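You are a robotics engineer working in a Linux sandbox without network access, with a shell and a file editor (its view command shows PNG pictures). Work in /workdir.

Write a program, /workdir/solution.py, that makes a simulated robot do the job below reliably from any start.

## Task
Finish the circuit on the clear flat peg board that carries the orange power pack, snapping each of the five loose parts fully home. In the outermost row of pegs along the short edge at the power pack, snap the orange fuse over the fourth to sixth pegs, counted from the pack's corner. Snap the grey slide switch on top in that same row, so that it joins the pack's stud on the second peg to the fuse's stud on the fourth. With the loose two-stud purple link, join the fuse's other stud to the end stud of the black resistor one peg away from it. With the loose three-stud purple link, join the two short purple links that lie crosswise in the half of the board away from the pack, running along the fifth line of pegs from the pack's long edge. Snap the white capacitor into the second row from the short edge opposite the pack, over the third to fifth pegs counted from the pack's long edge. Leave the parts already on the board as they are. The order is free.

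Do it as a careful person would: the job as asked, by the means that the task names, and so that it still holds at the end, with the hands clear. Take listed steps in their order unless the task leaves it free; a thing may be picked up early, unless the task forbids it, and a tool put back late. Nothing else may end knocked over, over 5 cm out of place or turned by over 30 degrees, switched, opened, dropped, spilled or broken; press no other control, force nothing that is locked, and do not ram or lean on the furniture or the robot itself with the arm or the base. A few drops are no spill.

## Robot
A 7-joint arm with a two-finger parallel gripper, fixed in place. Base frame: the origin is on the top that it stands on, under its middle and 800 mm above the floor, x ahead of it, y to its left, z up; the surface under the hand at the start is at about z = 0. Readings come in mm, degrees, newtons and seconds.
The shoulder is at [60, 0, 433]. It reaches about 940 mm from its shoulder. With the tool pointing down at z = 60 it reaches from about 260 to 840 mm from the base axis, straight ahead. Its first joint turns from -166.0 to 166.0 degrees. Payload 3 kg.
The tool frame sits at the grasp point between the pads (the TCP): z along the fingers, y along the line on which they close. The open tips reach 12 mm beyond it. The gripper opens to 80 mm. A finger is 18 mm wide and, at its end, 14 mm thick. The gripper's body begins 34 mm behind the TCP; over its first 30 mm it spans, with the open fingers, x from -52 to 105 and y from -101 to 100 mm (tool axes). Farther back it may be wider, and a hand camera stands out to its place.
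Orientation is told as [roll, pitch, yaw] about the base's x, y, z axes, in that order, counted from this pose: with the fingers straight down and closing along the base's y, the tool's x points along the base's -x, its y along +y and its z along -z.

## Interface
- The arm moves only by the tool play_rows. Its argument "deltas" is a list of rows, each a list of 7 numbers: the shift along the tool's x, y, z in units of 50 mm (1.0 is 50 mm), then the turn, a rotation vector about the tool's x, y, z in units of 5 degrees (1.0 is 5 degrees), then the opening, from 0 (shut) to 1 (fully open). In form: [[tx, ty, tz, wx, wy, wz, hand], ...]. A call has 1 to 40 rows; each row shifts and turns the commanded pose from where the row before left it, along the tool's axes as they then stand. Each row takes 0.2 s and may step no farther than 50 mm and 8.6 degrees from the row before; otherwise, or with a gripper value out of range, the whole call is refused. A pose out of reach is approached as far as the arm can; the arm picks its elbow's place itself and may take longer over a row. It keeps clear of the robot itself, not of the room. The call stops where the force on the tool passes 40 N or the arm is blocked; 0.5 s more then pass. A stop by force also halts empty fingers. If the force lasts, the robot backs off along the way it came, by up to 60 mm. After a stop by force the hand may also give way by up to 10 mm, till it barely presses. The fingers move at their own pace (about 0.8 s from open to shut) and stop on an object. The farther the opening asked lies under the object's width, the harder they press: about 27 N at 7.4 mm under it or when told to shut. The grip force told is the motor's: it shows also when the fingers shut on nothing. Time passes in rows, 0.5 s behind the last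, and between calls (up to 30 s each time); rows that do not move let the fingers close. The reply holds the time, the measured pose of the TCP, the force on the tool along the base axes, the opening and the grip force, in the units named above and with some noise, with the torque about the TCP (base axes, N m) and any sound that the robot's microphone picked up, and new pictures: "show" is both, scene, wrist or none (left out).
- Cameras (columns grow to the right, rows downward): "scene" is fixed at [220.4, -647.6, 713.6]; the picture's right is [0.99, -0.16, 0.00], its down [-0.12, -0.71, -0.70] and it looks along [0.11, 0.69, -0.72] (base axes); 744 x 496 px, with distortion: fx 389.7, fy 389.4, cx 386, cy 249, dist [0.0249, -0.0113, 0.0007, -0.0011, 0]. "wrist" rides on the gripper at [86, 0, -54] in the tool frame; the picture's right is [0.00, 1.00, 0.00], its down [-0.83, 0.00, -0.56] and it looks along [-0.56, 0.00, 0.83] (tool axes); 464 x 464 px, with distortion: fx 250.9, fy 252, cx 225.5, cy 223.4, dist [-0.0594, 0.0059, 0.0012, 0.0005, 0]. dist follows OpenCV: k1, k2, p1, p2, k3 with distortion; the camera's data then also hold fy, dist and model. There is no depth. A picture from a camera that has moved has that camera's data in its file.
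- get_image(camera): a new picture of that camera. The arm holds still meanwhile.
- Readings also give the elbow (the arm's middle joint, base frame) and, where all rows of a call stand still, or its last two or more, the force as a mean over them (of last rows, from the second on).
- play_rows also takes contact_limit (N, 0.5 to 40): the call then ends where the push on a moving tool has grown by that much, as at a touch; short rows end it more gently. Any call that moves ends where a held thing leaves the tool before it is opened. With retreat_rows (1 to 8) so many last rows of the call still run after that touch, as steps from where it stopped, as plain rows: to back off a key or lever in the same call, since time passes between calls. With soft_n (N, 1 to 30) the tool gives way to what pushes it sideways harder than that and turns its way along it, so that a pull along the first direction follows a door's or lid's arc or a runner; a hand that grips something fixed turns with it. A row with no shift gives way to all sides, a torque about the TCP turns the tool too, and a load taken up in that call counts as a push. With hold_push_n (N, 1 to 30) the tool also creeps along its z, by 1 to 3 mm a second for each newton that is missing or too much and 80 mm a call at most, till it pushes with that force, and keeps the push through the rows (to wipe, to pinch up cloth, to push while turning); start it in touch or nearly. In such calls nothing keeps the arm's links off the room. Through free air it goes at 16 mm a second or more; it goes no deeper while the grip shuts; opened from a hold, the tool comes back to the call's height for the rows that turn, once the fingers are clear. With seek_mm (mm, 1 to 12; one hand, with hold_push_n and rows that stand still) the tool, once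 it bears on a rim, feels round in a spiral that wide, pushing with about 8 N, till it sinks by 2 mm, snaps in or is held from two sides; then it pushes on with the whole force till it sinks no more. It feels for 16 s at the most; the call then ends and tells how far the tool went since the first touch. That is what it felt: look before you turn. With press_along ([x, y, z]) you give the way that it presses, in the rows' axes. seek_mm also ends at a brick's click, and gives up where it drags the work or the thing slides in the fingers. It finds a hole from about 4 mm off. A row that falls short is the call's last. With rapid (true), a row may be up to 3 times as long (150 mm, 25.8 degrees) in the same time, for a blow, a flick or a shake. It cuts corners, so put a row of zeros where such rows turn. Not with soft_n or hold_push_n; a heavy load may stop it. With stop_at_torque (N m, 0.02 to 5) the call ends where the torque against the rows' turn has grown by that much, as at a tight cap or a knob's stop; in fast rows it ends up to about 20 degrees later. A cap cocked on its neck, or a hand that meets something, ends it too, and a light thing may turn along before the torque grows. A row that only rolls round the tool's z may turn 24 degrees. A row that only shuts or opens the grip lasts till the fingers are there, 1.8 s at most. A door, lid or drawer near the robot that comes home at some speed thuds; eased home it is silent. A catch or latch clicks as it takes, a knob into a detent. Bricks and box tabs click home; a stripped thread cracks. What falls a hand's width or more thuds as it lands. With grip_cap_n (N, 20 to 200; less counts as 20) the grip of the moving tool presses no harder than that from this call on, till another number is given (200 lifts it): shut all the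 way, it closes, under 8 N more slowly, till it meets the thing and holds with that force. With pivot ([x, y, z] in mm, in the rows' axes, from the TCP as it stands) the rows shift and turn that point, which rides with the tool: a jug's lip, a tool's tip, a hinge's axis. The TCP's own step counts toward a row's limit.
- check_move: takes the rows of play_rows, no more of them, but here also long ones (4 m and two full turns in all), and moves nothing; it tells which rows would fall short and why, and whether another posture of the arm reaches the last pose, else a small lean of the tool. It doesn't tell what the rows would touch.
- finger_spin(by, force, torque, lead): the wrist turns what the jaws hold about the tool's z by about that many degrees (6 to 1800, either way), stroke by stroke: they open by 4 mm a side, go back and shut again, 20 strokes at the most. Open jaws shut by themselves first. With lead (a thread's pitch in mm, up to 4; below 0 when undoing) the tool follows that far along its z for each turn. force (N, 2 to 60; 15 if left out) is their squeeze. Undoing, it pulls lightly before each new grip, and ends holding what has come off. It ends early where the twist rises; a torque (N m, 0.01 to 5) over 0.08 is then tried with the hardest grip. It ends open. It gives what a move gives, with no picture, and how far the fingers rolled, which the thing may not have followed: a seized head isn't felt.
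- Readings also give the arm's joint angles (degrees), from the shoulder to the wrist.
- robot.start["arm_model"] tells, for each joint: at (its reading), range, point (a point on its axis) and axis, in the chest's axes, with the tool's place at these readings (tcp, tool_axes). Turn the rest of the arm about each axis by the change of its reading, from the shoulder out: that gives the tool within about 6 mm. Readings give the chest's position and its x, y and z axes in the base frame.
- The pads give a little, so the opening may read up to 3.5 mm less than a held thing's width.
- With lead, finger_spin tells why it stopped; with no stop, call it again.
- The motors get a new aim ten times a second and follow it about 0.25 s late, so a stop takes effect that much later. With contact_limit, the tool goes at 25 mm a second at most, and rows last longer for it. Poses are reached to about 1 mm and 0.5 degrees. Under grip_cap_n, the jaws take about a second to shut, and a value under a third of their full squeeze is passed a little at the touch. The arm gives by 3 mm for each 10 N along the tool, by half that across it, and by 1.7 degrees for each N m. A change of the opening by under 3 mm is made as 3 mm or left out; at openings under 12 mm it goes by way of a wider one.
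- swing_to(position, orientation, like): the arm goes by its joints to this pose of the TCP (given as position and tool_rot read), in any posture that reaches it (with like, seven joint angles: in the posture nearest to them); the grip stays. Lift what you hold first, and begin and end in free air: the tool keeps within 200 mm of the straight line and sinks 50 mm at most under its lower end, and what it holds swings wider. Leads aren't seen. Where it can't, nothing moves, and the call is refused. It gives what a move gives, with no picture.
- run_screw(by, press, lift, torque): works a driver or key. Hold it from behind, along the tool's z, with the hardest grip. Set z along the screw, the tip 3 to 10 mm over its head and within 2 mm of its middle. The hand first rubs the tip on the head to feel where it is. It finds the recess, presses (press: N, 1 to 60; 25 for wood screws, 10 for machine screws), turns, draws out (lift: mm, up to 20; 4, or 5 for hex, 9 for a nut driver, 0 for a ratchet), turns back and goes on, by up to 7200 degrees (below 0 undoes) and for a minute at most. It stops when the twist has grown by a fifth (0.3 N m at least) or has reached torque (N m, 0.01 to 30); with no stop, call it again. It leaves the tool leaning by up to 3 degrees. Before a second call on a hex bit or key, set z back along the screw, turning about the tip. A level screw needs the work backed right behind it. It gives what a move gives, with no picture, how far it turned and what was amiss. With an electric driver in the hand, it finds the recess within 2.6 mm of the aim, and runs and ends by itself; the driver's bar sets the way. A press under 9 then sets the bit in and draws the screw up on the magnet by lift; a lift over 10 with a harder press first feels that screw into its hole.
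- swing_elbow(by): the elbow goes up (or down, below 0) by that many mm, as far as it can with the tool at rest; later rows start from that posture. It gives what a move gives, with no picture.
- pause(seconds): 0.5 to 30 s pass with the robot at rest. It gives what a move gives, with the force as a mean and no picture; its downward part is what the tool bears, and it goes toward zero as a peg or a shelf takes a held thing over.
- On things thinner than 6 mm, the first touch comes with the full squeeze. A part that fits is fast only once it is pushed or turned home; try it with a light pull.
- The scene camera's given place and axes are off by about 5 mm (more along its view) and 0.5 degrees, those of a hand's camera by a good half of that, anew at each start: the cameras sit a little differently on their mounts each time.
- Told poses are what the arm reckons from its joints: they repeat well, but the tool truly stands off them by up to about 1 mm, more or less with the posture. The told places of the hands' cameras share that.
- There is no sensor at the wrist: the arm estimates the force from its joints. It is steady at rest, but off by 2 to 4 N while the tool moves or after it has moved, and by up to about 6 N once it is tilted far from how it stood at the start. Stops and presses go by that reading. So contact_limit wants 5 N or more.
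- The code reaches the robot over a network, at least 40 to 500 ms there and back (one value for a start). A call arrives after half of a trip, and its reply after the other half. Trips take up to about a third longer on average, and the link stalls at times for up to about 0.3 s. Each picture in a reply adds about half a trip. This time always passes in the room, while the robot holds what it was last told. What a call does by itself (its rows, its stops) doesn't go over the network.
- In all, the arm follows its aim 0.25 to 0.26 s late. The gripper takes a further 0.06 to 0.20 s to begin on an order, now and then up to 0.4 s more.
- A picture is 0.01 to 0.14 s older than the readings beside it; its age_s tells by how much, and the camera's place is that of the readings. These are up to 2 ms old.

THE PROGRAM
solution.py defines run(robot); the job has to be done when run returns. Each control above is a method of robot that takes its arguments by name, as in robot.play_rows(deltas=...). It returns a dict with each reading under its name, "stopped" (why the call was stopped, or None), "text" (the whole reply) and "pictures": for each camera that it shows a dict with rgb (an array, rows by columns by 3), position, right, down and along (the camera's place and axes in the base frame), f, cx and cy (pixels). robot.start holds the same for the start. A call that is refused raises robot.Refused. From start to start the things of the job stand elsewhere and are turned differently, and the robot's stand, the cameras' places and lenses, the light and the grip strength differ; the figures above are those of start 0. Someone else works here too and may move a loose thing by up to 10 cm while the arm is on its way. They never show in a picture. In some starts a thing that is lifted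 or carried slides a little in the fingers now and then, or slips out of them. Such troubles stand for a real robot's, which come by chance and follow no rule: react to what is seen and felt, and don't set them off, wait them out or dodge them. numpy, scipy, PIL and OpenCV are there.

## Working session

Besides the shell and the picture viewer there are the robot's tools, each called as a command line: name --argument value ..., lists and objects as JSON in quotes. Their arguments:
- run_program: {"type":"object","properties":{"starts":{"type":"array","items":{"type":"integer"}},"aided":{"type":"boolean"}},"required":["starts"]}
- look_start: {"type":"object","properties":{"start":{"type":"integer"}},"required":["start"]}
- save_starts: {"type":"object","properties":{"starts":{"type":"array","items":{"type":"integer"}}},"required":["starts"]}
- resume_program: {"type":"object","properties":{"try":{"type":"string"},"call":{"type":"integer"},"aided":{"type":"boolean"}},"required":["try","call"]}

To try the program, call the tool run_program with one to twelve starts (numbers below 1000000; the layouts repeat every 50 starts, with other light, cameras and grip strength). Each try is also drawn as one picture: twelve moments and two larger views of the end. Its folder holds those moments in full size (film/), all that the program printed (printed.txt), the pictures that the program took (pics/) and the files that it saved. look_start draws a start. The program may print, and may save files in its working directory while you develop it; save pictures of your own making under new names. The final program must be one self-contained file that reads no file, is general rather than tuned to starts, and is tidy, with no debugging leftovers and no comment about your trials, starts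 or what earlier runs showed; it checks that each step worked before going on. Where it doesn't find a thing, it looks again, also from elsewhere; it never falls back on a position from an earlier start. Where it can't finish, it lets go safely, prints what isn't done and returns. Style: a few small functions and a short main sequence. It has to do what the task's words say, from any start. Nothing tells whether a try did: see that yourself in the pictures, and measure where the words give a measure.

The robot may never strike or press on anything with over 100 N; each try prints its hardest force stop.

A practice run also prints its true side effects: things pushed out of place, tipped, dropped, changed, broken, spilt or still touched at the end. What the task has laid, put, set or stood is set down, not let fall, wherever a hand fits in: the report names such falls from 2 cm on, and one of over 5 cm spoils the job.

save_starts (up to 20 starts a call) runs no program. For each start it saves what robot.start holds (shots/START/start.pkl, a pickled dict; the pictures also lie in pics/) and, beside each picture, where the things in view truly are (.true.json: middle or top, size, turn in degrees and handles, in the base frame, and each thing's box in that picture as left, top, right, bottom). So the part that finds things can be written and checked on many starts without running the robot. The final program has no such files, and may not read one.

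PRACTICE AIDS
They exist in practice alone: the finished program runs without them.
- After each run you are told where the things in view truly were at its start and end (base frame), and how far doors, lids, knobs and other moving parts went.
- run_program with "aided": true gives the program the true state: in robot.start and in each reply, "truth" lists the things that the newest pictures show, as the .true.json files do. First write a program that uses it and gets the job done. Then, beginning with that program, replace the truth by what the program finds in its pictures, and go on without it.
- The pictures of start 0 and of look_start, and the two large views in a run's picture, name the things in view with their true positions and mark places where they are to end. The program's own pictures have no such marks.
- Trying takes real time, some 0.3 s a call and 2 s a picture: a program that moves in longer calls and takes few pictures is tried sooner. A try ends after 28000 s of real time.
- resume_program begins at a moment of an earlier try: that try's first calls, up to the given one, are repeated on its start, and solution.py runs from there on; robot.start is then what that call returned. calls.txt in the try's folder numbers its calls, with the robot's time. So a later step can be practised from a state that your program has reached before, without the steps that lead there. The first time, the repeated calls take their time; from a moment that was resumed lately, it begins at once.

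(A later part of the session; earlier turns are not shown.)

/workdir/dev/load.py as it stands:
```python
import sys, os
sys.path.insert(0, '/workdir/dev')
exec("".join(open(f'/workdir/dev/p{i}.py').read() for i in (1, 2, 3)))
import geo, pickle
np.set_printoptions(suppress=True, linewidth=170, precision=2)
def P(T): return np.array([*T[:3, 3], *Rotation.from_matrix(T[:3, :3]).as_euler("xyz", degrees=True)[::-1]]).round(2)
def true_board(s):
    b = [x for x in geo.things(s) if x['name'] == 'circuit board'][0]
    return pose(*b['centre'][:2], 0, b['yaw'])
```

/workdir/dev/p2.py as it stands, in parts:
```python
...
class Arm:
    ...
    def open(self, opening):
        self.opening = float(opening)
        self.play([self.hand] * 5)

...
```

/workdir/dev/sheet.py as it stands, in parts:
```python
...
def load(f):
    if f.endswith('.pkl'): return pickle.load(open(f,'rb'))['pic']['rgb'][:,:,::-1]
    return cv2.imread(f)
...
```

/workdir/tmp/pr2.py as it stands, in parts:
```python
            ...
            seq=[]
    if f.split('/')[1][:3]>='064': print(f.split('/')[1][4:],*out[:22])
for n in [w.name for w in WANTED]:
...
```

```bash
cd /workdir; grep -n "" runs/064_start162/log.txt | sed -n '/#255 /,/#356 /p' | cut -c1-230; sed -n 255,275p runs/064_start162/calls.txt | cut -c1-160
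```

```text
332:#255 fetch/pick/pick/look PIC wrist
333:   refine two-stud link [349.24 200.19  -0.03 179.99   0.     0.  ] d [ 0.14 -0.27 -0.03 -0.01  0.    0.  ] ['3/3'] 
334:#256 fetch/pick/pick/move t464.2 [353.5, 200.3, 26.3] [-0.3, -0.1, -0.2] F [2.0, 0.7, 1.3] w 21.2 0.0  stops so far: 1, the hardest at 40 N
335:#257 fetch/pick/pick/look PIC wrist
336:   refine two-stud link [349.11 200.18  -0.08 179.75   0.     0.  ] d [ 0.13  0.01 -0.08 -0.24  0.    0.  ] ['3/3'] 
337:#258 fetch/pick/pick/move t465.8 [353.6, 200.2, 21.1] [0.2, 0.1, -0.1] F [1.2, -0.2, 0.5] w 21.2 0.1  stops so far: 1, the hardest at 40 N
338:#259 fetch/pick/pick/touch t468.1 [352.4, 200.0, 13.5] [0.2, 0.1, -0.2] F [1.0, 0.4, 1.5] w 21.2 0.0  stops so far: 1, the hardest at 40 N
339:#260 fetch/pick/pick/open t470.1 [352.2, 200.6, 13.5] [-0.1, -0.1, -0.2] F [0.1, 0.8, 0.0] w 11.9 41.9  mean force: [0.19, 0.63, 0.41] stops so far: 1, the hardest at 40 N
340:#261 fetch/pick/pick/move t471.3 [351.9, 200.1, 43.1] [-0.1, 0.0, -0.2] F [0.9, -0.2, -0.6] w 11.9 41.1  stops so far: 1, the hardest at 40 N
341:#262 place/carry/travel/move t474.3 [630.0, 100.2, 43.9] [0.0, 0.0, 1.2] F [0.6, 0.1, -0.7] w 11.9 41.2  stops so far: 1, the hardest at 40 N
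342:#263 persist/fit/place/look PIC wrist
343:   refine board [515.27  42.01   0.    91.37   0.     0.  ] d [-0.14 -0.17  0.    0.05  0.    0.  ] ['10/10'] 
344:   refine two-stud link [ 626.19  100.56   30.92 -178.73   -0.49    0.  ] d [-0.2  -0.44  0.52  0.07 -0.49 -0.  ] ['3/3'] 
345:   refine two-stud link [ 626.87  100.56   30.45 -178.72   -0.17    0.  ] d [-0.88 -0.42  0.05  0.08 -0.17  0.  ] ['3/3'] 
346:#264 persist/fit/place/move t476.3 [629.3, 100.3, 32.7] [0.1, -0.3, 1.2] F [-0.3, -0.4, 1.5] w 11.9 41.3  stops so far: 1, the hardest at 40 N
347:#265 persist/fit/place/look PIC wrist
348:   refine board [515.43  42.14   0.    91.36   0.     0.  ] d [ 0.12 -0.17  0.   -0.    0.    0.  ] ['9/9'] 
349:   refine two-stud link [ 626.28  100.63   19.44 -178.7     0.09   -0.1 ] d [-0.03  0.05  0.2   0.02 -0.04 -0.  ] ['3/3'] 
350:   refine two-stud link [ 626.51  100.63   19.27 -178.7     0.18   -0.1 ] d [-0.27  0.06  0.04  0.02  0.05 -0.  ] ['3/3'] 
351:#266 persist/fit/place/move t478.3 [629.0, 101.2, 28.9] [0.1, -0.2, 1.2] F [1.0, -0.6, 1.6] w 11.9 40.8  stops so far: 1, the hardest at 40 N
352:#267 persist/fit/place/move t479.5 [628.8, 100.5, 29.4] [-0.1, 0.0, 1.5] F [1.1, -0.5, 1.0] w 11.9 40.8  stops so far: 1, the hardest at 40 N
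353:#268 persist/fit/place/touch t481.7 [629.5, 100.8, 27.3] [0.0, 0.0, 1.5] F [0.1, -0.1, 1.9] w 11.9 41.3 stopped in row 6: the force on the tool changed by as much as was asked; the commanded pose now lies stops so far: 1, the 
354:#269 fit/place/release/open t483.7 [628.6, 100.2, 27.2] [0.0, 0.0, 1.0] F [0.7, 0.2, 0.5] w 16.9 0.0  mean force: [0.7, 0.18, 0.87] stops so far: 1, the hardest at 40 N
355:#270 fit/place/release/move t484.9 [629.1, 100.6, 51.2] [0.0, 0.0, 1.0] F [1.3, -0.4, -0.4] w 16.9 0.1  stops so far: 1, the hardest at 40 N
356:#271 fit/snap/miss/look PIC wrist
357:   refine board [515.73  42.18   0.    91.35   0.     0.  ] d [ 0.04 -0.31  0.   -0.01  0.    0.  ] ['11/14'] 
358:   refine two-stud link [627.07 100.92  13.1  176.32   0.26   0.  ] d [-0.69 -0.09  0.1  -5.04  0.26  0.  ] ['3/3'] 
359:#272 fit/snap/push/open t487.7 [628.7, 100.6, 52.1] [0.0, 0.0, 1.0] F [1.3, -0.7, -1.2] w 0.0 31.7  mean force: [1.28, -0.84, -1.14] stops so far: 1, the hardest at 40 N
360:#273 fit/snap/push/move t488.9 [626.8, 100.6, 50.7] [-0.1, 0.0, 1.5] F [1.3, -0.1, 0.5] w 0.0 31.9  stops so far: 1, the hardest at 40 N
361:#274 fit/snap/push/move t490.1 [626.6, 100.5, 39.6] [-0.1, 0.0, 1.5] F [0.8, -0.4, 0.0] w 0.0 31.6  stops so far: 1, the hardest at 40 N
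362:#275 snap/push/press/touch t492.7 [626.7, 100.5, 33.3] [0.0, 0.0, 1.5] F [1.1, 0.1, 2.6] w 0.0 31.8 stopped in row 9: the force on the tool changed by as much as was asked; the commanded pose now lies stops so far: 1, the hard
363:#276 fit/snap/push/press t493.9 [626.8, 100.5, 33.3] [0.0, 0.0, 1.5] F [0.3, 0.1, 4.4] w 0.0 32.0  stops so far: 1, the hardest at 40 N
364:#277 fit/snap/push/press t495.1 [626.9, 100.7, 33.2] [-0.1, 0.0, 1.5] F [-0.6, -1.4, 8.7] w 0.0 31.9  stops so far: 1, the hardest at 40 N
365:#278 fit/snap/push/press t496.2 [626.6, 100.6, 33.1] [0.0, -0.2, 1.5] F [2.2, -0.3, 9.3] w 0.0 31.8  stops so far: 1, the hardest at 40 N
366:#279 fit/snap/push/press t497.4 [626.6, 100.7, 33.0] [0.0, -0.3, 1.5] F [1.1, -0.7, 13.4] w 0.0 32.2  stops so far: 1, the hardest at 40 N
367:#280 fit/snap/push/press t498.6 [626.8, 100.7, 32.9] [0.0, -0.3, 1.5] F [-0.1, -0.9, 15.8] w 0.0 32.0  stops so far: 1, the hardest at 40 N
368:#281 fit/snap/push/press t499.8 [626.5, 100.5, 32.8] [0.0, -0.5, 1.6] F [1.7, -0.3, 18.7] w 0.0 32.0  stops so far: 1, the hardest at 40 N
369:#282 fit/snap/push/press t500.9 [626.1, 100.5, 31.9] [0.1, -0.3, 1.6] F [2.6, 1.1, 18.2] w 0.0 31.6  heard: pop, pop stops so far: 1, the hardest at 40 N
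370:#283 fit/snap/push/press t502.1 [626.0, 100.6, 31.9] [0.0, -0.5, 1.6] F [4.7, 0.4, 19.7] w 0.0 31.8  stops so far: 1, the hardest at 40 N
371:#284 fit/snap/push/press t503.2 [626.0, 100.6, 31.8] [0.1, -0.5, 1.6] F [2.6, -0.1, 24.5] w 0.0 31.7  stops so far: 1, the hardest at 40 N
372:#285 fit/snap/push/press t504.4 [626.0, 100.6, 31.8] [0.1, -0.6, 1.6] F [3.7, 0.7, 25.8] w 0.0 31.8  stops so far: 1, the hardest at 40 N
373:#286 fit/snap/push/press t505.6 [625.9, 100.6, 31.8] [0.1, -0.7, 1.6] F [5.0, -0.3, 29.3] w 0.0 32.3  stops so far: 1, the hardest at 40 N
374:#287 fit/snap/push/press t507.7 [626.6, 101.0, 48.3] [0.0, 0.0, 1.6] F [-0.2, -0.5, 0.3] w 0.0 31.2  stops so far: 1, the hardest at 40 N
375:#288 persist/fit/snap/open t509.9 [626.8, 100.9, 48.3] [-0.1, 0.0, 1.5] F [-0.1, -0.7, 0.3] w 20.9 0.1  mean force: [-0.18, -0.65, 0.2] stops so far: 1, the hardest at 40 N
376:#289 fit/snap/miss/look PIC wrist
377:   refine board [515.51  42.45   0.    91.38   0.     0.  ] d [0.27 0.22 0.   0.03 0.   0.  ] ['10/14'] 
378:   refine two-stud link [626.5  101.04  13.04 179.71   0.07   0.  ] d [-0.37  0.1   0.04 -1.67  0.07  0.  ] ['3/3'] 
379:#290 fit/snap/push/open t512.6 [626.8, 100.9, 48.3] [-0.1, 0.0, 1.5] F [-0.2, -0.7, 0.1] w 0.0 31.5  mean force: [-0.15, -0.69, 0.21] stops so far: 1, the hardest at 40 N
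380:#291 fit/snap/push/move t513.7 [626.1, 100.5, 51.2] [-0.1, 0.0, 1.5] F [-0.1, -0.9, -1.0] w 0.0 32.1  stops so far: 1, the hardest at 40 N
381:#292 fit/snap/push/move t514.9 [626.2, 101.2, 39.7] [0.4, -0.1, 1.2] F [0.8, 0.1, 0.4] w 0.0 31.7  stops so far: 1, the hardest at 40 N
382:#293 snap/push/press/touch t518.0 [626.2, 101.7, 33.4] [0.4, -0.1, 1.2] F [0.3, 0.0, 1.4] w 0.0 31.6 stopped in row 11: the force on the tool changed by as much as was asked; the commanded pose now lie stops so far: 1, the har
383:#294 fit/snap/push/press t519.1 [626.3, 101.6, 33.3] [0.4, -0.2, 1.2] F [0.5, -0.1, 5.6] w 0.0 31.8  stops so far: 1, the hardest at 40 N
384:#295 fit/snap/push/press t520.3 [626.3, 101.6, 33.3] [0.4, -0.2, 1.2] F [0.8, 0.5, 7.6] w 0.0 31.8  stops so far: 1, the hardest at 40 N
385:#296 fit/snap/push/press t521.5 [626.3, 101.5, 33.2] [0.4, -0.3, 1.2] F [-0.1, 0.3, 9.8] w 0.0 32.2  stops so far: 1, the hardest at 40 N
386:#297 fit/snap/push/press t522.6 [626.6, 101.7, 33.1] [0.2, 0.0, 1.2] F [-3.2, 0.5, 14.1] w 0.0 31.6  stops so far: 1, the hardest at 40 N
387:#298 fit/snap/push/press t523.8 [626.7, 101.8, 32.7] [0.2, -0.2, 1.1] F [-1.1, -0.9, 15.0] w 0.0 31.2  stops so far: 1, the hardest at 40 N
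388:#299 fit/snap/push/press t525.0 [625.8, 101.8, 31.8] [0.2, 0.0, 1.2] F [1.2, -1.1, 16.3] w 0.0 31.5  stops so far: 1, the hardest at 40 N
389:#300 fit/snap/push/press t526.1 [625.7, 101.9, 31.8] [0.3, -0.1, 1.2] F [0.2, 0.7, 21.2] w 0.0 31.8  stops so far: 1, the hardest at 40 N
390:#301 fit/snap/push/press t527.3 [625.7, 102.0, 31.6] [0.2, -0.3, 1.2] F [1.1, -2.1, 21.6] w 0.0 31.5  stops so far: 1, the hardest at 40 N
391:#302 fit/snap/push/press t528.5 [625.7, 102.1, 31.6] [0.2, -0.3, 1.2] F [-0.1, -2.2, 24.4] w 0.0 31.8  stops so far: 1, the hardest at 40 N
392:#303 fit/snap/push/press t529.7 [625.6, 102.1, 31.6] [0.2, -0.4, 1.2] F [1.1, -1.7, 25.9] w 0.0 32.1  stops so far: 1, the hardest at 40 N
393:#304 fit/snap/push/press t530.8 [625.6, 102.0, 31.6] [0.3, -0.5, 1.2] F [1.1, -1.2, 29.7] w 0.0 31.9  stops so far: 1, the hardest at 40 N
394:#305 fit/snap/push/press t532.8 [626.1, 100.8, 48.2] [0.2, 0.2, 1.1] F [-0.1, -0.1, -0.8] w 0.0 31.5  stops so far: 1, the hardest at 40 N
395:#306 persist/fit/snap/open t534.8 [626.5, 101.1, 48.5] [0.2, 0.2, 1.2] F [-1.0, -0.1, -0.9] w 20.9 0.0  mean force: [-0.98, -0.01, -0.85] stops so far: 1, the hardest at 40 N
396:#307 fit/snap/miss/look PIC wrist
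397:   refine board [515.7   42.16   0.    91.39   0.     0.  ] d [-0.29 -0.18  0.    0.01  0.    0.  ] ['10/14'] 
398:   refine two-stud link [ 627.1   100.9    13.1  -179.14    0.23    0.  ] d [-0.79 -0.02  0.1  -0.53  0.23  0.  ] ['3/3'] 
399:#308 fit/snap/push/open t537.6 [626.5, 101.1, 48.4] [0.2, 0.2, 1.2] F [-1.0, -0.1, -0.8] w 0.0 31.9  mean force: [-0.97, -0.01, -0.84] stops so far: 1, the hardest at 40 N
400:#309 fit/snap/push/move t538.8 [626.1, 101.5, 51.1] [-0.3, -0.1, 1.7] F [0.6, -0.9, -1.4] w 0.0 31.5  stops so far: 1, the hardest at 40 N
401:#310 fit/snap/push/move t539.9 [626.1, 100.3, 39.2] [0.2, 0.1, 1.2] F [0.2, 0.0, 0.4] w 0.0 31.8  stops so far: 1, the hardest at 40 N
402:#311 snap/push/press/touch t542.2 [626.6, 101.1, 33.4] [0.2, 0.1, 1.2] F [0.6, 0.0, 3.0] w 0.0 31.7 stopped in row 8: the force on the tool changed by as much as was asked; the commanded pose now lies stops so far: 1, the hard
403:#312 fit/snap/push/press t543.5 [626.8, 101.1, 33.4] [0.2, 0.1, 1.2] F [0.4, -0.1, 4.5] w 0.0 32.4  stops so far: 1, the hardest at 40 N
404:#313 fit/snap/push/press t544.6 [626.8, 101.1, 33.3] [0.2, 0.0, 1.2] F [0.4, 0.2, 8.5] w 0.0 32.3  stops so far: 1, the hardest at 40 N
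405:#314 fit/snap/push/press t545.8 [627.0, 101.0, 33.2] [0.2, 0.0, 1.2] F [-0.3, 0.0, 10.7] w 0.0 31.4  stops so far: 1, the hardest at 40 N
406:#315 fit/snap/push/press t547.0 [626.9, 101.1, 33.1] [0.2, -0.2, 1.1] F [0.5, -0.6, 14.2] w 0.0 31.6  stops so far: 1, the hardest at 40 N
407:#316 fit/snap/push/press t548.2 [626.8, 101.2, 33.1] [0.2, -0.3, 1.1] F [1.4, -0.2, 15.9] w 0.0 31.7  stops so far: 1, the hardest at 40 N
408:#317 fit/snap/push/press t549.3 [625.6, 100.8, 31.9] [0.3, -0.1, 1.2] F [3.6, 1.7, 12.3] w 0.0 31.2  stops so far: 1, the hardest at 40 N
409:#318 fit/snap/push/press t550.5 [625.5, 101.0, 31.8] [-0.1, -0.3, 1.1] F [-1.6, -0.9, 19.7] w 0.0 32.1  stops so far: 1, the hardest at 40 N
410:#319 fit/snap/push/press t551.8 [625.4, 101.0, 31.7] [-0.1, -0.5, 1.2] F [1.6, 0.2, 20.3] w 0.0 31.9  stops so far: 1, the hardest at 40 N
411:#320 fit/snap/push/press t552.9 [625.4, 101.0, 31.7] [-0.1, -0.7, 1.2] F [2.8, -0.7, 23.9] w 0.0 31.7  stops so far: 1, the hardest at 40 N
412:#321 fit/snap/push/press t554.1 [625.3, 101.0, 31.7] [-0.1, -0.8, 1.2] F [4.2, 0.1, 25.2] w 0.0 31.7  stops so far: 1, the hardest at 40 N
413:#322 fit/snap/push/press t555.2 [625.2, 100.9, 31.7] [0.0, -0.9, 1.2] F [4.7, 0.6, 28.7] w 0.0 31.7  stops so far: 1, the hardest at 40 N
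414:#323 fit/snap/push/press t557.3 [626.4, 101.1, 48.2] [-0.2, -0.2, 1.2] F [0.7, 0.3, -1.0] w 0.0 31.6  stops so far: 1, the hardest at 40 N
415:#324 persist/fit/snap/open t559.2 [626.8, 101.2, 48.4] [-0.2, -0.2, 1.2] F [0.6, 0.6, -1.4] w 20.9 0.2  mean force: [0.53, 0.52, -1.41] stops so far: 1, the hardest at 40 N
416:#325 fit/snap/miss/look PIC wrist
417:   refine board [515.53  42.14   0.    91.58   0.     0.  ] d [-0.01  0.17  0.    0.19  0.    0.  ] ['8/12'] 
418:   refine two-stud link [ 626.06  100.6    13.   -176.66   -0.08    0.  ] d [-0.11  0.62 -0.    1.75 -0.08  0.  ] ['3/3'] 
419:#326 fit/snap/push/open t562.2 [626.8, 101.2, 48.3] [-0.2, -0.2, 1.2] F [0.6, 0.4, -1.2] w 0.0 31.7  mean force: [0.55, 0.53, -1.42] stops so far: 1, the hardest at 40 N
420:#327 fit/snap/push/move t563.4 [626.0, 101.3, 51.6] [0.3, 0.0, 1.7] F [-0.4, -0.5, -1.8] w 0.0 32.2  stops so far: 1, the hardest at 40 N
421:#328 fit/snap/push/move t564.6 [626.0, 100.2, 39.3] [-0.2, -0.2, 1.7] F [0.6, 0.8, 0.0] w 0.0 32.2  stops so far: 1, the hardest at 40 N
422:#329 fit/snap/push/move t565.7 [625.5, 101.2, 39.5] [0.0, 0.5, 1.7] F [0.8, -0.5, -0.2] w 0.0 32.3  stops so far: 1, the hardest at 40 N
423:#330 snap/push/press/touch t568.4 [626.2, 101.5, 33.6] [0.2, 0.0, 1.7] F [1.1, -0.9, 1.6] w 0.0 31.7 stopped in row 9: the force on the tool changed by as much as was asked; the commanded pose now lies stops so far: 1, the har
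424:#331 fit/snap/push/press t569.5 [626.6, 101.7, 33.4] [0.3, 0.0, 1.7] F [-0.3, -1.0, 6.1] w 0.0 32.5  stops so far: 1, the hardest at 40 N
425:#332 fit/snap/push/press t570.7 [626.6, 101.7, 33.4] [0.3, -0.1, 1.7] F [0.5, -0.3, 7.7] w 0.0 32.1  stops so far: 1, the hardest at 40 N
426:#333 fit/snap/push/press t571.9 [626.6, 101.8, 33.3] [0.2, -0.2, 1.6] F [-0.4, -2.1, 12.1] w 0.0 32.1  stops so far: 1, the hardest at 40 N
427:#334 fit/snap/push/press t573.1 [626.7, 102.0, 33.2] [0.2, -0.2, 1.6] F [-1.5, -2.5, 14.4] w 0.0 31.9  stops so far: 1, the hardest at 40 N
428:#335 fit/snap/push/press t574.2 [626.4, 102.2, 32.6] [0.2, -0.3, 1.6] F [-0.2, -3.6, 15.6] w 0.0 31.6  stops so far: 1, the hardest at 40 N
429:#336 fit/snap/push/press t575.4 [626.3, 102.6, 31.6] [0.2, -0.2, 1.6] F [-0.2, -2.7, 16.2] w 0.0 31.7  stops so far: 1, the hardest at 40 N
430:#337 fit/snap/push/press t576.5 [626.3, 102.7, 31.5] [0.2, -0.2, 1.6] F [-1.2, -3.5, 19.8] w 0.0 31.6  stops so far: 1, the hardest at 40 N
431:#338 fit/snap/push/press t577.7 [626.4, 102.8, 31.5] [0.0, -0.4, 1.5] F [-1.3, -5.1, 24.1] w 0.0 32.0  stops so far: 1, the hardest at 40 N
432:#339 fit/snap/push/press t578.9 [626.4, 102.9, 31.5] [0.0, -0.5, 1.5] F [-0.3, -4.5, 25.5] w 0.0 31.9  stops so far: 1, the hardest at 40 N
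433:#340 fit/snap/push/press t580.1 [626.4, 103.1, 31.4] [0.0, -0.5, 1.5] F [-1.4, -6.4, 30.0] w 0.0 31.3  stops so far: 1, the hardest at 40 N
434:#341 fit/snap/push/press t581.8 [625.8, 101.4, 47.1] [0.1, -0.2, 1.6] F [-0.6, 0.1, -0.1] w 0.0 31.9  heard: snap stops so far: 1, the hardest at 40 N
435:#342 persist/free_hand t582.9 [625.9, 101.5, 47.8] [0.2, -0.2, 1.6] F [-0.5, 0.4, -0.4] w 0.0 31.7  mean force: [-0.42, 0.42, -0.37] stops so far: 1, the hardest at 40 N
436:#343 persist/free_hand/rise/move t584.2 [626.0, 101.5, 94.8] [0.2, -0.2, 1.6] F [0.5, 0.2, 0.0] w 0.0 32.3  stops so far: 1, the hardest at 40 N
437:#344 hover/approach/soar/move t585.6 [626.4, 102.2, 150.2] [0.0, 0.0, 1.6] F [-0.1, 0.7, -0.6] w 0.0 31.8  stops so far: 1, the hardest at 40 N
438:#345 hover/approach/soar/swing t587.0 [625.5, 101.5, 149.9] [-0.2, 0.0, 1.6] F [-0.1, -1.0, -0.2] w 0.0 31.9  stops so far: 1, the hardest at 40 N
439:#346 hover/approach/travel/move t588.4 [626.0, 101.2, 94.9] [0.0, -0.1, 1.6] F [1.3, 0.1, 1.0] w 20.9 0.1  stops so far: 1, the hardest at 40 N
440:#347 hover/approach/travel/move t589.8 [626.0, 101.0, 52.3] [0.0, -0.1, 1.6] F [0.5, 0.1, 0.8] w 20.9 0.0  stops so far: 1, the hardest at 40 N
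441:#348 persist/secure/look PIC wrist
442:   refine board [515.48  42.8    0.    91.3    0.     0.  ] d [ 0.66  0.02  0.   -0.28  0.    0.  ] ['10/12'] 
443:#349 persist/secure/push/open t592.5 [626.0, 100.8, 52.4] [0.5, 0.1, 1.6] F [0.4, -0.2, 0.6] w 0.0 31.9  mean force: [0.38, -0.07, 0.69] stops so far: 1, the hardest at 40 N
444:#350 persist/secure/push/move t593.7 [625.6, 102.2, 50.9] [-0.3, 0.0, 1.1] F [0.7, 0.3, 0.1] w 0.0 31.6  stops so far: 1, the hardest at 40 N
445:#351 persist/secure/push/move t594.8 [626.4, 101.3, 39.3] [-0.3, 0.0, 1.1] F [-0.1, -0.5, 1.1] w 0.0 31.9  stops so far: 1, the hardest at 40 N
446:#352 secure/push/press/touch t598.0 [627.1, 101.1, 32.0] [0.0, 0.2, 1.6] F [0.8, -0.3, 1.0] w 0.0 32.2 stopped in row 12: the force on the tool changed by as much as was asked; the commanded pose now lie heard: pop stops so fa
447:#353 persist/secure/push/press t599.2 [627.3, 101.1, 31.9] [0.0, 0.2, 1.6] F [0.5, -0.1, 3.1] w 0.0 31.8  stops so far: 1, the hardest at 40 N
448:#354 persist/secure/push/press t600.4 [627.5, 101.1, 31.9] [0.0, 0.2, 1.6] F [-0.4, 0.4, 7.6] w 0.0 31.9  stops so far: 1, the hardest at 40 N
449:#355 persist/secure/push/press t601.5 [627.7, 101.1, 31.9] [0.0, 0.2, 1.6] F [-2.1, 0.2, 10.6] w 0.0 32.0  stops so far: 1, the hardest at 40 N
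450:#356 persist/secure/push/press t602.7 [627.7, 101.2, 31.9] [0.0, 0.1, 1.5] F [-1.2, -1.0, 14.3] w 0.0 31.7  stops so far: 1, the hardest at 40 N
255 462.8 s get_image
256 464.2 s play_rows
257 464.4 s get_image
258 465.8 s play_rows
259 468.1 s play_rows
260 470.1 s play_rows
261 471.3 s play_rows
262 474.3 s play_rows
263 474.6 s get_image
264 476.3 s play_rows
265 476.6 s get_image
266 478.3 s play_rows
267 479.5 s play_rows
268 481.7 s play_rows
269 483.7 s play_rows
270 484.9 s play_rows
271 485.2 s get_image
272 487.7 s play_rows
273 488.9 s play_rows
274 490.1 s play_rows
275 492.7 s play_rows
```

```bash
cd /workdir; sed -e "s/if f.split('\/')\[1\]\[:3\]>='064': print(f.split('\/')\[1\]\[4:\],\*out\[:22\])/if any('pop' in o for o in out): print(f.split('\/')[1],*out[:16])/" tmp/pr2.py > tmp/pr3.py; python3 tmp/pr3.py 03 04 05 06 | cut -c1-330
```

```text
045_start110 fus[snap@15] swi- swi- swi- swi[snap@15][pop@back] swi[snap@16] cap[snap@18] two[snap@15] thr[snap@13]
055_start151 cap[snap@13] thr[snap@12] fus[snap@15] swi[snap@15][pop@back] swi- swi- swi[snap@14] two[snap@14]
055_start155 cap[snap@17] thr[snap@18] fus[snap@20] swi- swi- swi[snap@18][pop@back] swi[snap@17][pop@back] swi[snap@16] two[snap@14]
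055_start157 fus[snap@14] swi- swi[snap@18][pop@back] swi[snap@16] two[snap@12] cap[snap@10] thr[snap@12]
055_start159 fus[snap@19] swi- swi[snap@15] cap[snap@16] two[snap@19][pop@back] two[snap@14] thr[pop, pop, pop@6][snap@14] thr- thr- thr- thr- thr- thr- thr- thr- thr-
056_start159 ?[snap@16] ?[pop@1] ?[snap@16] ?- ?- ?-
062_start156 ?[snap@17][pop@back] ?- ?- ?[snap@18]
064_start153 fus[snap@16] swi[snap@17][pop@back] S[snap@15] two[snap@16] cap[snap@18] thr[snap@14]
064_start162 cap[snap@18] thr[snap@15] fus[snap@17] swi[snap@17] two[pop, pop@18] two- two- two[snap@back] S[pop@1] S- S- S- S- S- S[pop@3] S[snap@21]
fuse 42 [0.28 0.46 0.88] 1.7/1.4/x-0.1[snap@18] 1.6/1.0/x-0.0[snap@14] 1.3/1.0/x0.2[snap@16] 1.2/1.0/x0.3[snap@19] 0.9/0.3/x0.0[snap@20] 0.7/0.1/x0.2[snap@15] 0.6/0.5/x0.1[snap@14]
switch 42 [0.26 0.41 0.51] 1.1/0.5/x-0.1- 0.7/0.3/x-0.3[snap@11] 0.6/0.5/x0.2- 0.5/0.2/x-0.2- 0.5/0.1/x-0.4[snap@16] 0.5/0.2/x-0.0[snap@15][pop@back] 0.5/0.1/x-0.5[snap@13]
capacitor 39 [0.43 0.62 0.82] 1.4/0.8/x-0.3[snap@15] 1.0/0.4/x-0.4[snap@16] 1.0/0.9/x-0.3[snap@17] 0.9/0.7/x-0.3[snap@16] 0.8/0.4/x-0.1[snap@20] 0.8/0.4/x0.1[snap@18] 0.7/0.3/x-0.3[snap@20]
two-stud link 39 [0.31 0.42 0.5 ] 1.3/1.2/x-0.7[pop, pop@18] 0.6/0.4/x-0.2[snap@15] 0.6/0.5/x-0.4[snap@8] 0.6/0.2/x-0.5[snap@14] 0.5/0.1/x-0.5[snap@14] 0.5/0.1/x0.5[snap@14] 0.5/0.0/x-0.4[snap@12]
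three-stud link 35 [0.44 0.54 0.63] 1.4/1.0/x-0.4[snap@12] 0.9/0.6/x-0.7[snap@13] 0.6/0.3/x-0.5[snap@14] 0.6/0.3/x-0.1[snap@12] 0.6/0.2/x-0.1[snap@14] 0.6/0.3/x-0.2[snap@13] 0.6/0.5/x0.3[pop, pop, pop@6][snap@14]
```

```bash
cd /workdir; grep -n "pop" runs/055_start159/log.txt | cut -c1-260; n=$(grep -n "pop, pop, pop" runs/055_start159/log.txt | cut -d: -f1); sed -n "$((n-22)),$((n+10))p" runs/055_start159/log.txt | cut -c1-200; grep -v "^#" runs/056_start159/log.txt | tail -5 | cut -c1-200; cat runs/055_start159/printed.txt | tail -12
```

```text
306:#241 persist/fit/snap/press t351.5 [422.7, -401.4, 47.2] [0.0, 0.0, -140.3] F [1.2, 0.5, -0.2] w 0.0 31.3  heard: pop
386:#303 persist/fit/snap/press t434.7 [524.6, -282.0, 35.1] [0.0, -0.1, 39.4] F [0.4, 0.6, 6.4] w 0.0 31.4  heard: pop, pop, pop
#287 place/carry/travel/move t416.1 [525.3, -281.4, 43.3] [0.1, 0.3, 39.8] F [-0.2, 0.5, 0.8] w 11.9 40.2 
#288 persist/fit/place/look PIC wrist
   refine board [ 473.77 -286.83    0.    -50.4     0.      0.  ] d [-0.24 -0.44  0.   -0.    0.    0.  ] ['19/19'] 
   refine three-stud link [ 525.66 -281.44   29.82   39.57    0.79    0.1 ] d [ 0.32 -0.28 -0.08 -0.23  0.49  0.  ] ['5/5'] 
#289 persist/fit/place/move t417.6 [523.9, -281.6, 32.5] [0.1, -0.5, 39.8] F [-0.3, 0.1, -0.6] w 11.9 39.6 
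#290 persist/fit/place/look PIC wrist
   refine board [ 473.64 -286.96    0.    -50.4     0.      0.  ] d [ 0.02 -0.18  0.   -0.01  0.    0.  ] ['16/16'] 
   refine three-stud link [ 523.98 -281.67   18.91   39.56    0.16    0.1 ] d [-0.42  0.15 -0.11 -0.01  0.17  0.  ] ['5/5'] 
#291 persist/fit/place/move t419.1 [523.8, -281.8, 29.0] [0.1, -0.5, 39.8] F [-0.8, 0.0, -0.5] w 11.9 40.1 
#292 persist/fit/place/move t420.1 [523.8, -281.9, 29.9] [0.1, -1.0, 39.8] F [-0.8, -0.7, -0.8] w 11.9 40.3 
#293 persist/fit/place/touch t422.3 [524.3, -282.0, 26.7] [-0.4, -0.5, 39.8] F [0.1, 0.4, -0.3] w 11.9 40.6 stopped in row 7: the force on the tool changed by as much as was asked; the commanded pose 
#294 fit/place/release/open t424.2 [523.6, -281.0, 26.9] [-0.4, -0.5, 39.8] F [0.8, 0.6, -0.7] w 17.0 0.0  mean force: [0.79, 0.54, -0.59]
#295 fit/place/release/move t425.2 [523.1, -281.4, 51.7] [-0.4, -0.5, 39.9] F [0.5, -1.2, 0.3] w 17.0 0.0 
#296 fit/snap/miss/look PIC wrist
   refine board [ 473.95 -286.81    0.    -50.39    0.      0.  ] d [0.08 0.34 0.   0.01 0.   0.  ] ['19/20'] 
   refine three-stud link [ 524.29 -281.31   13.04   38.68   -0.06    0.  ] d [ 0.28  0.14  0.04 -0.93 -0.06  0.  ] ['5/5'] 
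#297 persist/fit/snap/open t427.7 [523.1, -281.4, 51.5] [-0.4, -0.5, 39.8] F [0.6, -1.2, 0.4] w 0.0 31.4  mean force: [0.57, -1.24, 0.47]
#298 persist/fit/snap/move t428.7 [524.4, -282.6, 51.6] [0.1, 0.0, 39.8] F [1.4, -1.9, -0.2] w 0.0 30.6 
#299 persist/fit/snap/move t429.6 [524.1, -280.8, 39.4] [0.1, 0.0, 39.8] F [2.0, -0.2, 0.1] w 0.0 31.3 
#300 persist/fit/snap/move t430.6 [524.5, -281.4, 39.2] [0.1, 0.0, 39.3] F [1.1, -0.6, 0.7] w 0.0 31.3 
#301 fit/snap/press/touch t432.8 [525.0, -281.9, 35.5] [0.1, 0.0, 39.3] F [-0.3, -0.8, 1.5] w 0.0 31.8 stopped in row 8: the force on the tool changed by as much as was asked; the commanded pose now l
#302 persist/fit/snap/press t433.7 [524.5, -281.8, 35.3] [0.1, 0.0, 39.4] F [1.0, -0.2, 4.4] w 0.0 31.5 
#303 persist/fit/snap/press t434.7 [524.6, -282.0, 35.1] [0.0, -0.1, 39.4] F [0.4, 0.6, 6.4] w 0.0 31.4  heard: pop, pop, pop
#304 persist/fit/snap/press t435.7 [524.5, -282.1, 35.0] [-0.1, -0.1, 39.4] F [0.6, 0.3, 8.4] w 0.0 31.0 
#305 persist/fit/snap/press t436.7 [525.1, -282.4, 34.8] [-0.2, -0.2, 39.4] F [-0.2, 0.3, 12.4] w 0.0 31.0 
#306 persist/fit/snap/press t437.6 [524.8, -281.8, 33.9] [-0.3, -0.2, 39.4] F [-1.1, -0.1, 13.8] w 0.0 30.8  heard: snap
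#307 persist/fit/snap/press t438.6 [524.8, -281.9, 33.9] [-0.2, -0.2, 39.5] F [-2.3, 2.7, 18.8] w 0.0 31.0 
#308 persist/fit/snap/press t439.6 [524.8, -281.9, 33.8] [-0.3, -0.3, 39.5] F [-1.3, 1.5, 20.1] w 0.0 31.2 
#309 persist/fit/snap/press t440.5 [524.8, -281.9, 33.8] [-0.4, -0.3, 39.5] F [-1.5, 4.0, 24.9] w 0.0 31.0 
#310 persist/fit/snap/press t441.5 [524.7, -282.0, 33.8] [-0.5, -0.4, 39.5] F [-0.7, 2.9, 26.6] w 0.0 31.2 
#311 persist/fit/snap/press t442.4 [524.7, -282.0, 33.7] [-0.7, -0.5, 39.5] F [1.1, 3.3, 29.9] w 0.0 31.4 
#312 persist/fit/snap/press t444.0 [523.9, -281.9, 49.4] [0.0, -0.1, 39.4] F [0.0, -0.4, -0.6] w 0.0 30.6 
#313 persist/fit/snap/open t445.9 [524.0, -282.0, 49.9] [-0.1, -0.1, 39.4] F [-0.1, 0.0, -1.1] w 21.1 0.0  mean force: [-0.2, -0.07, -1.04]
   refine board [ 473.31 -289.02    0.    -50.35    0.      0.  ] d [-0.95 -2.72  0.   -0.35  0.    0.  ] ['30/32'] 
   refine board [ 474.   -286.87    0.    -50.15    0.      0.  ] d [-1.22  1.9   0.    0.19  0.    0.  ] ['30/32', '30/32', '29/32', '31/32', '25/27', '28/31', '29/32', '28/31'] [-1.26 -1.3  -2.29 -0
# 566 Setback: the three-stud link didn't snap home
# 665 Setback: the three-stud link didn't snap home
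# 762 Setback: the three-stud link didn't snap home
# 860 Setback: the three-stud link didn't snap home
# 962 Setback: the three-stud link didn't snap home
# 1060 Setback: the three-stud link didn't snap home
Snapped home: the fuse.
Snapped home: the switch.
Snapped home: the capacitor.
Snapped home: the two-stud link.
Not done: the three-stud link isn't snapped home.
Not done: a part that was home was heard to come loose.
```

```bash
cd /workdir; ls runs/055_start159 | grep -v "^v[0-9]" ; cat > tmp/hz.py <<'E'
import pickle,glob,sys,re
import numpy as np
d=sys.argv[1]; lo,hi=int(sys.argv[2]),int(sys.argv[3])
last={}
for f in sorted(glob.glob(f'runs/{d}/v*.pkl'),key=lambda f:int(re.findall(r'v(\d+)',f)[-1])):
    n=int(re.findall(r'v(\d+)',f)[-1])
    o=pickle.load(open(f,'rb'))
    for x in o['truth'] or []:
        if 'centre' not in x: continue
        k=x['name']; c=x['centre']
        key=None
        for kk in last:
            if kk[0]==k and np.linalg.norm(np.array(last[kk][:2])-c[:2])<6: key=kk
        if key is None: key=(k,len(last)); last[key]=c
        if lo<=n<=hi and last[key][2]!=c[2]: print(n,k,last[key],'->',c,x.get('yaw'))
        last[key]=c
E
python3 tmp/hz.py 055_start159 200 420; echo; python3 tmp/hz.py 064_start162 260 400
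```

```text
calls.txt
film
film.png
log.txt
pics
printed.txt
solution.py
222 main switch [359.0, -344.0, 24.0] -> [357.0, -345.0, 25.0] None
224 short link [422.0, -403.0, 34.0] -> [424.0, -403.0, 24.0] 129.0
229 short link [424.0, -403.0, 24.0] -> [424.0, -402.0, 18.0] 129.0
243 short link [424.0, -402.0, 18.0] -> [424.0, -402.0, 17.0] 129.0
290 upper medium link [526.0, -281.0, 35.0] -> [525.0, -281.0, 24.0] -50.0
296 upper medium link [525.0, -281.0, 24.0] -> [525.0, -281.0, 18.0] -51.0
314 upper medium link [525.0, -281.0, 18.0] -> [525.0, -282.0, 17.0] -51.0

263 slide switch module [642.0, 16.0, 18.0] -> [642.0, 16.0, 17.0] 91.0
263 main switch [642.0, 13.0, 26.0] -> [642.0, 13.0, 25.0] None
265 short link [627.0, 100.0, 35.0] -> [626.0, 100.0, 24.0] -89.0
271 short link [626.0, 100.0, 24.0] -> [626.0, 100.0, 18.0] -94.0
289 resistor module [584.0, 99.0, 10.0] -> [584.0, 99.0, 11.0] 91.0
289 short link [542.0, 98.0, 17.0] -> [542.0, 98.0, 18.0] 91.0
348 short link [626.0, 100.0, 18.0] -> [626.0, 100.0, 17.0] -87.0
348 short link [541.0, 98.0, 18.0] -> [542.0, 98.0, 21.0] 92.0
369 short link [626.0, 100.0, 17.0] -> [626.0, 100.0, 18.0] -87.0
369 short link [542.0, 98.0, 21.0] -> [542.0, 99.0, 18.0] 91.0
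```

```bash
cd /workdir; python3 tmp/hz.py 055_start159 300 1100 | head -20; python3 - <<'E'
import pickle,glob,re
fs=sorted(glob.glob('/workdir/runs/056_start159/v*.pkl'),key=lambda f:int(re.findall(r'v(\d+)',f)[-1]))
for f in fs[:4]+fs[-1:]:
    o=pickle.load(open(f,'rb')); print(f[-9:],[(x['name'][:9],x['centre']) for x in o['truth'] if 'centre' in x and x['centre'][2]<30 and x['centre'][2] not in (10,17)])
E
grep -n "heard" runs/056_start159/log.txt | cut -c1-170
```

```text
314 upper medium link [525.0, -281.0, 18.0] -> [525.0, -282.0, 17.0] -51.0
/v002.pkl [('circuit b', [474.0, -287.0, 4.0])]
/v004.pkl [('circuit b', [474.0, -287.0, 4.0])]
/v006.pkl [('circuit b', [474.0, -287.0, 4.0]), ('main swit', [358.0, -344.0, 24.0])]
/v008.pkl [('circuit b', [474.0, -287.0, 4.0]), ('main swit', [358.0, -344.0, 24.0])]
/v140.pkl [('circuit b', [475.0, -287.0, 4.0]), ('main swit', [358.0, -344.0, 24.0]), ('power pac', [355.0, -297.0, 16.0])]
45:#43 _run/press t534.4 [395.7, -389.2, 25.7] [-0.2, 0.1, 130.0] F [-3.8, 0.5, 16.5] w 0.0 30.6  heard: snap
55:#53 _run/press/touch t547.2 [358.9, -345.7, 31.2] [0.2, -0.1, 129.9] F [0.0, 0.3, 1.1] w 12.9 0.1 stopped in row 13: the force on the tool changed by as much as was as
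75:#73 _run/press t575.5 [423.8, -401.6, 31.2] [0.1, 0.0, -139.7] F [-1.8, 3.2, 15.9] w 0.0 30.8  heard: snap
```

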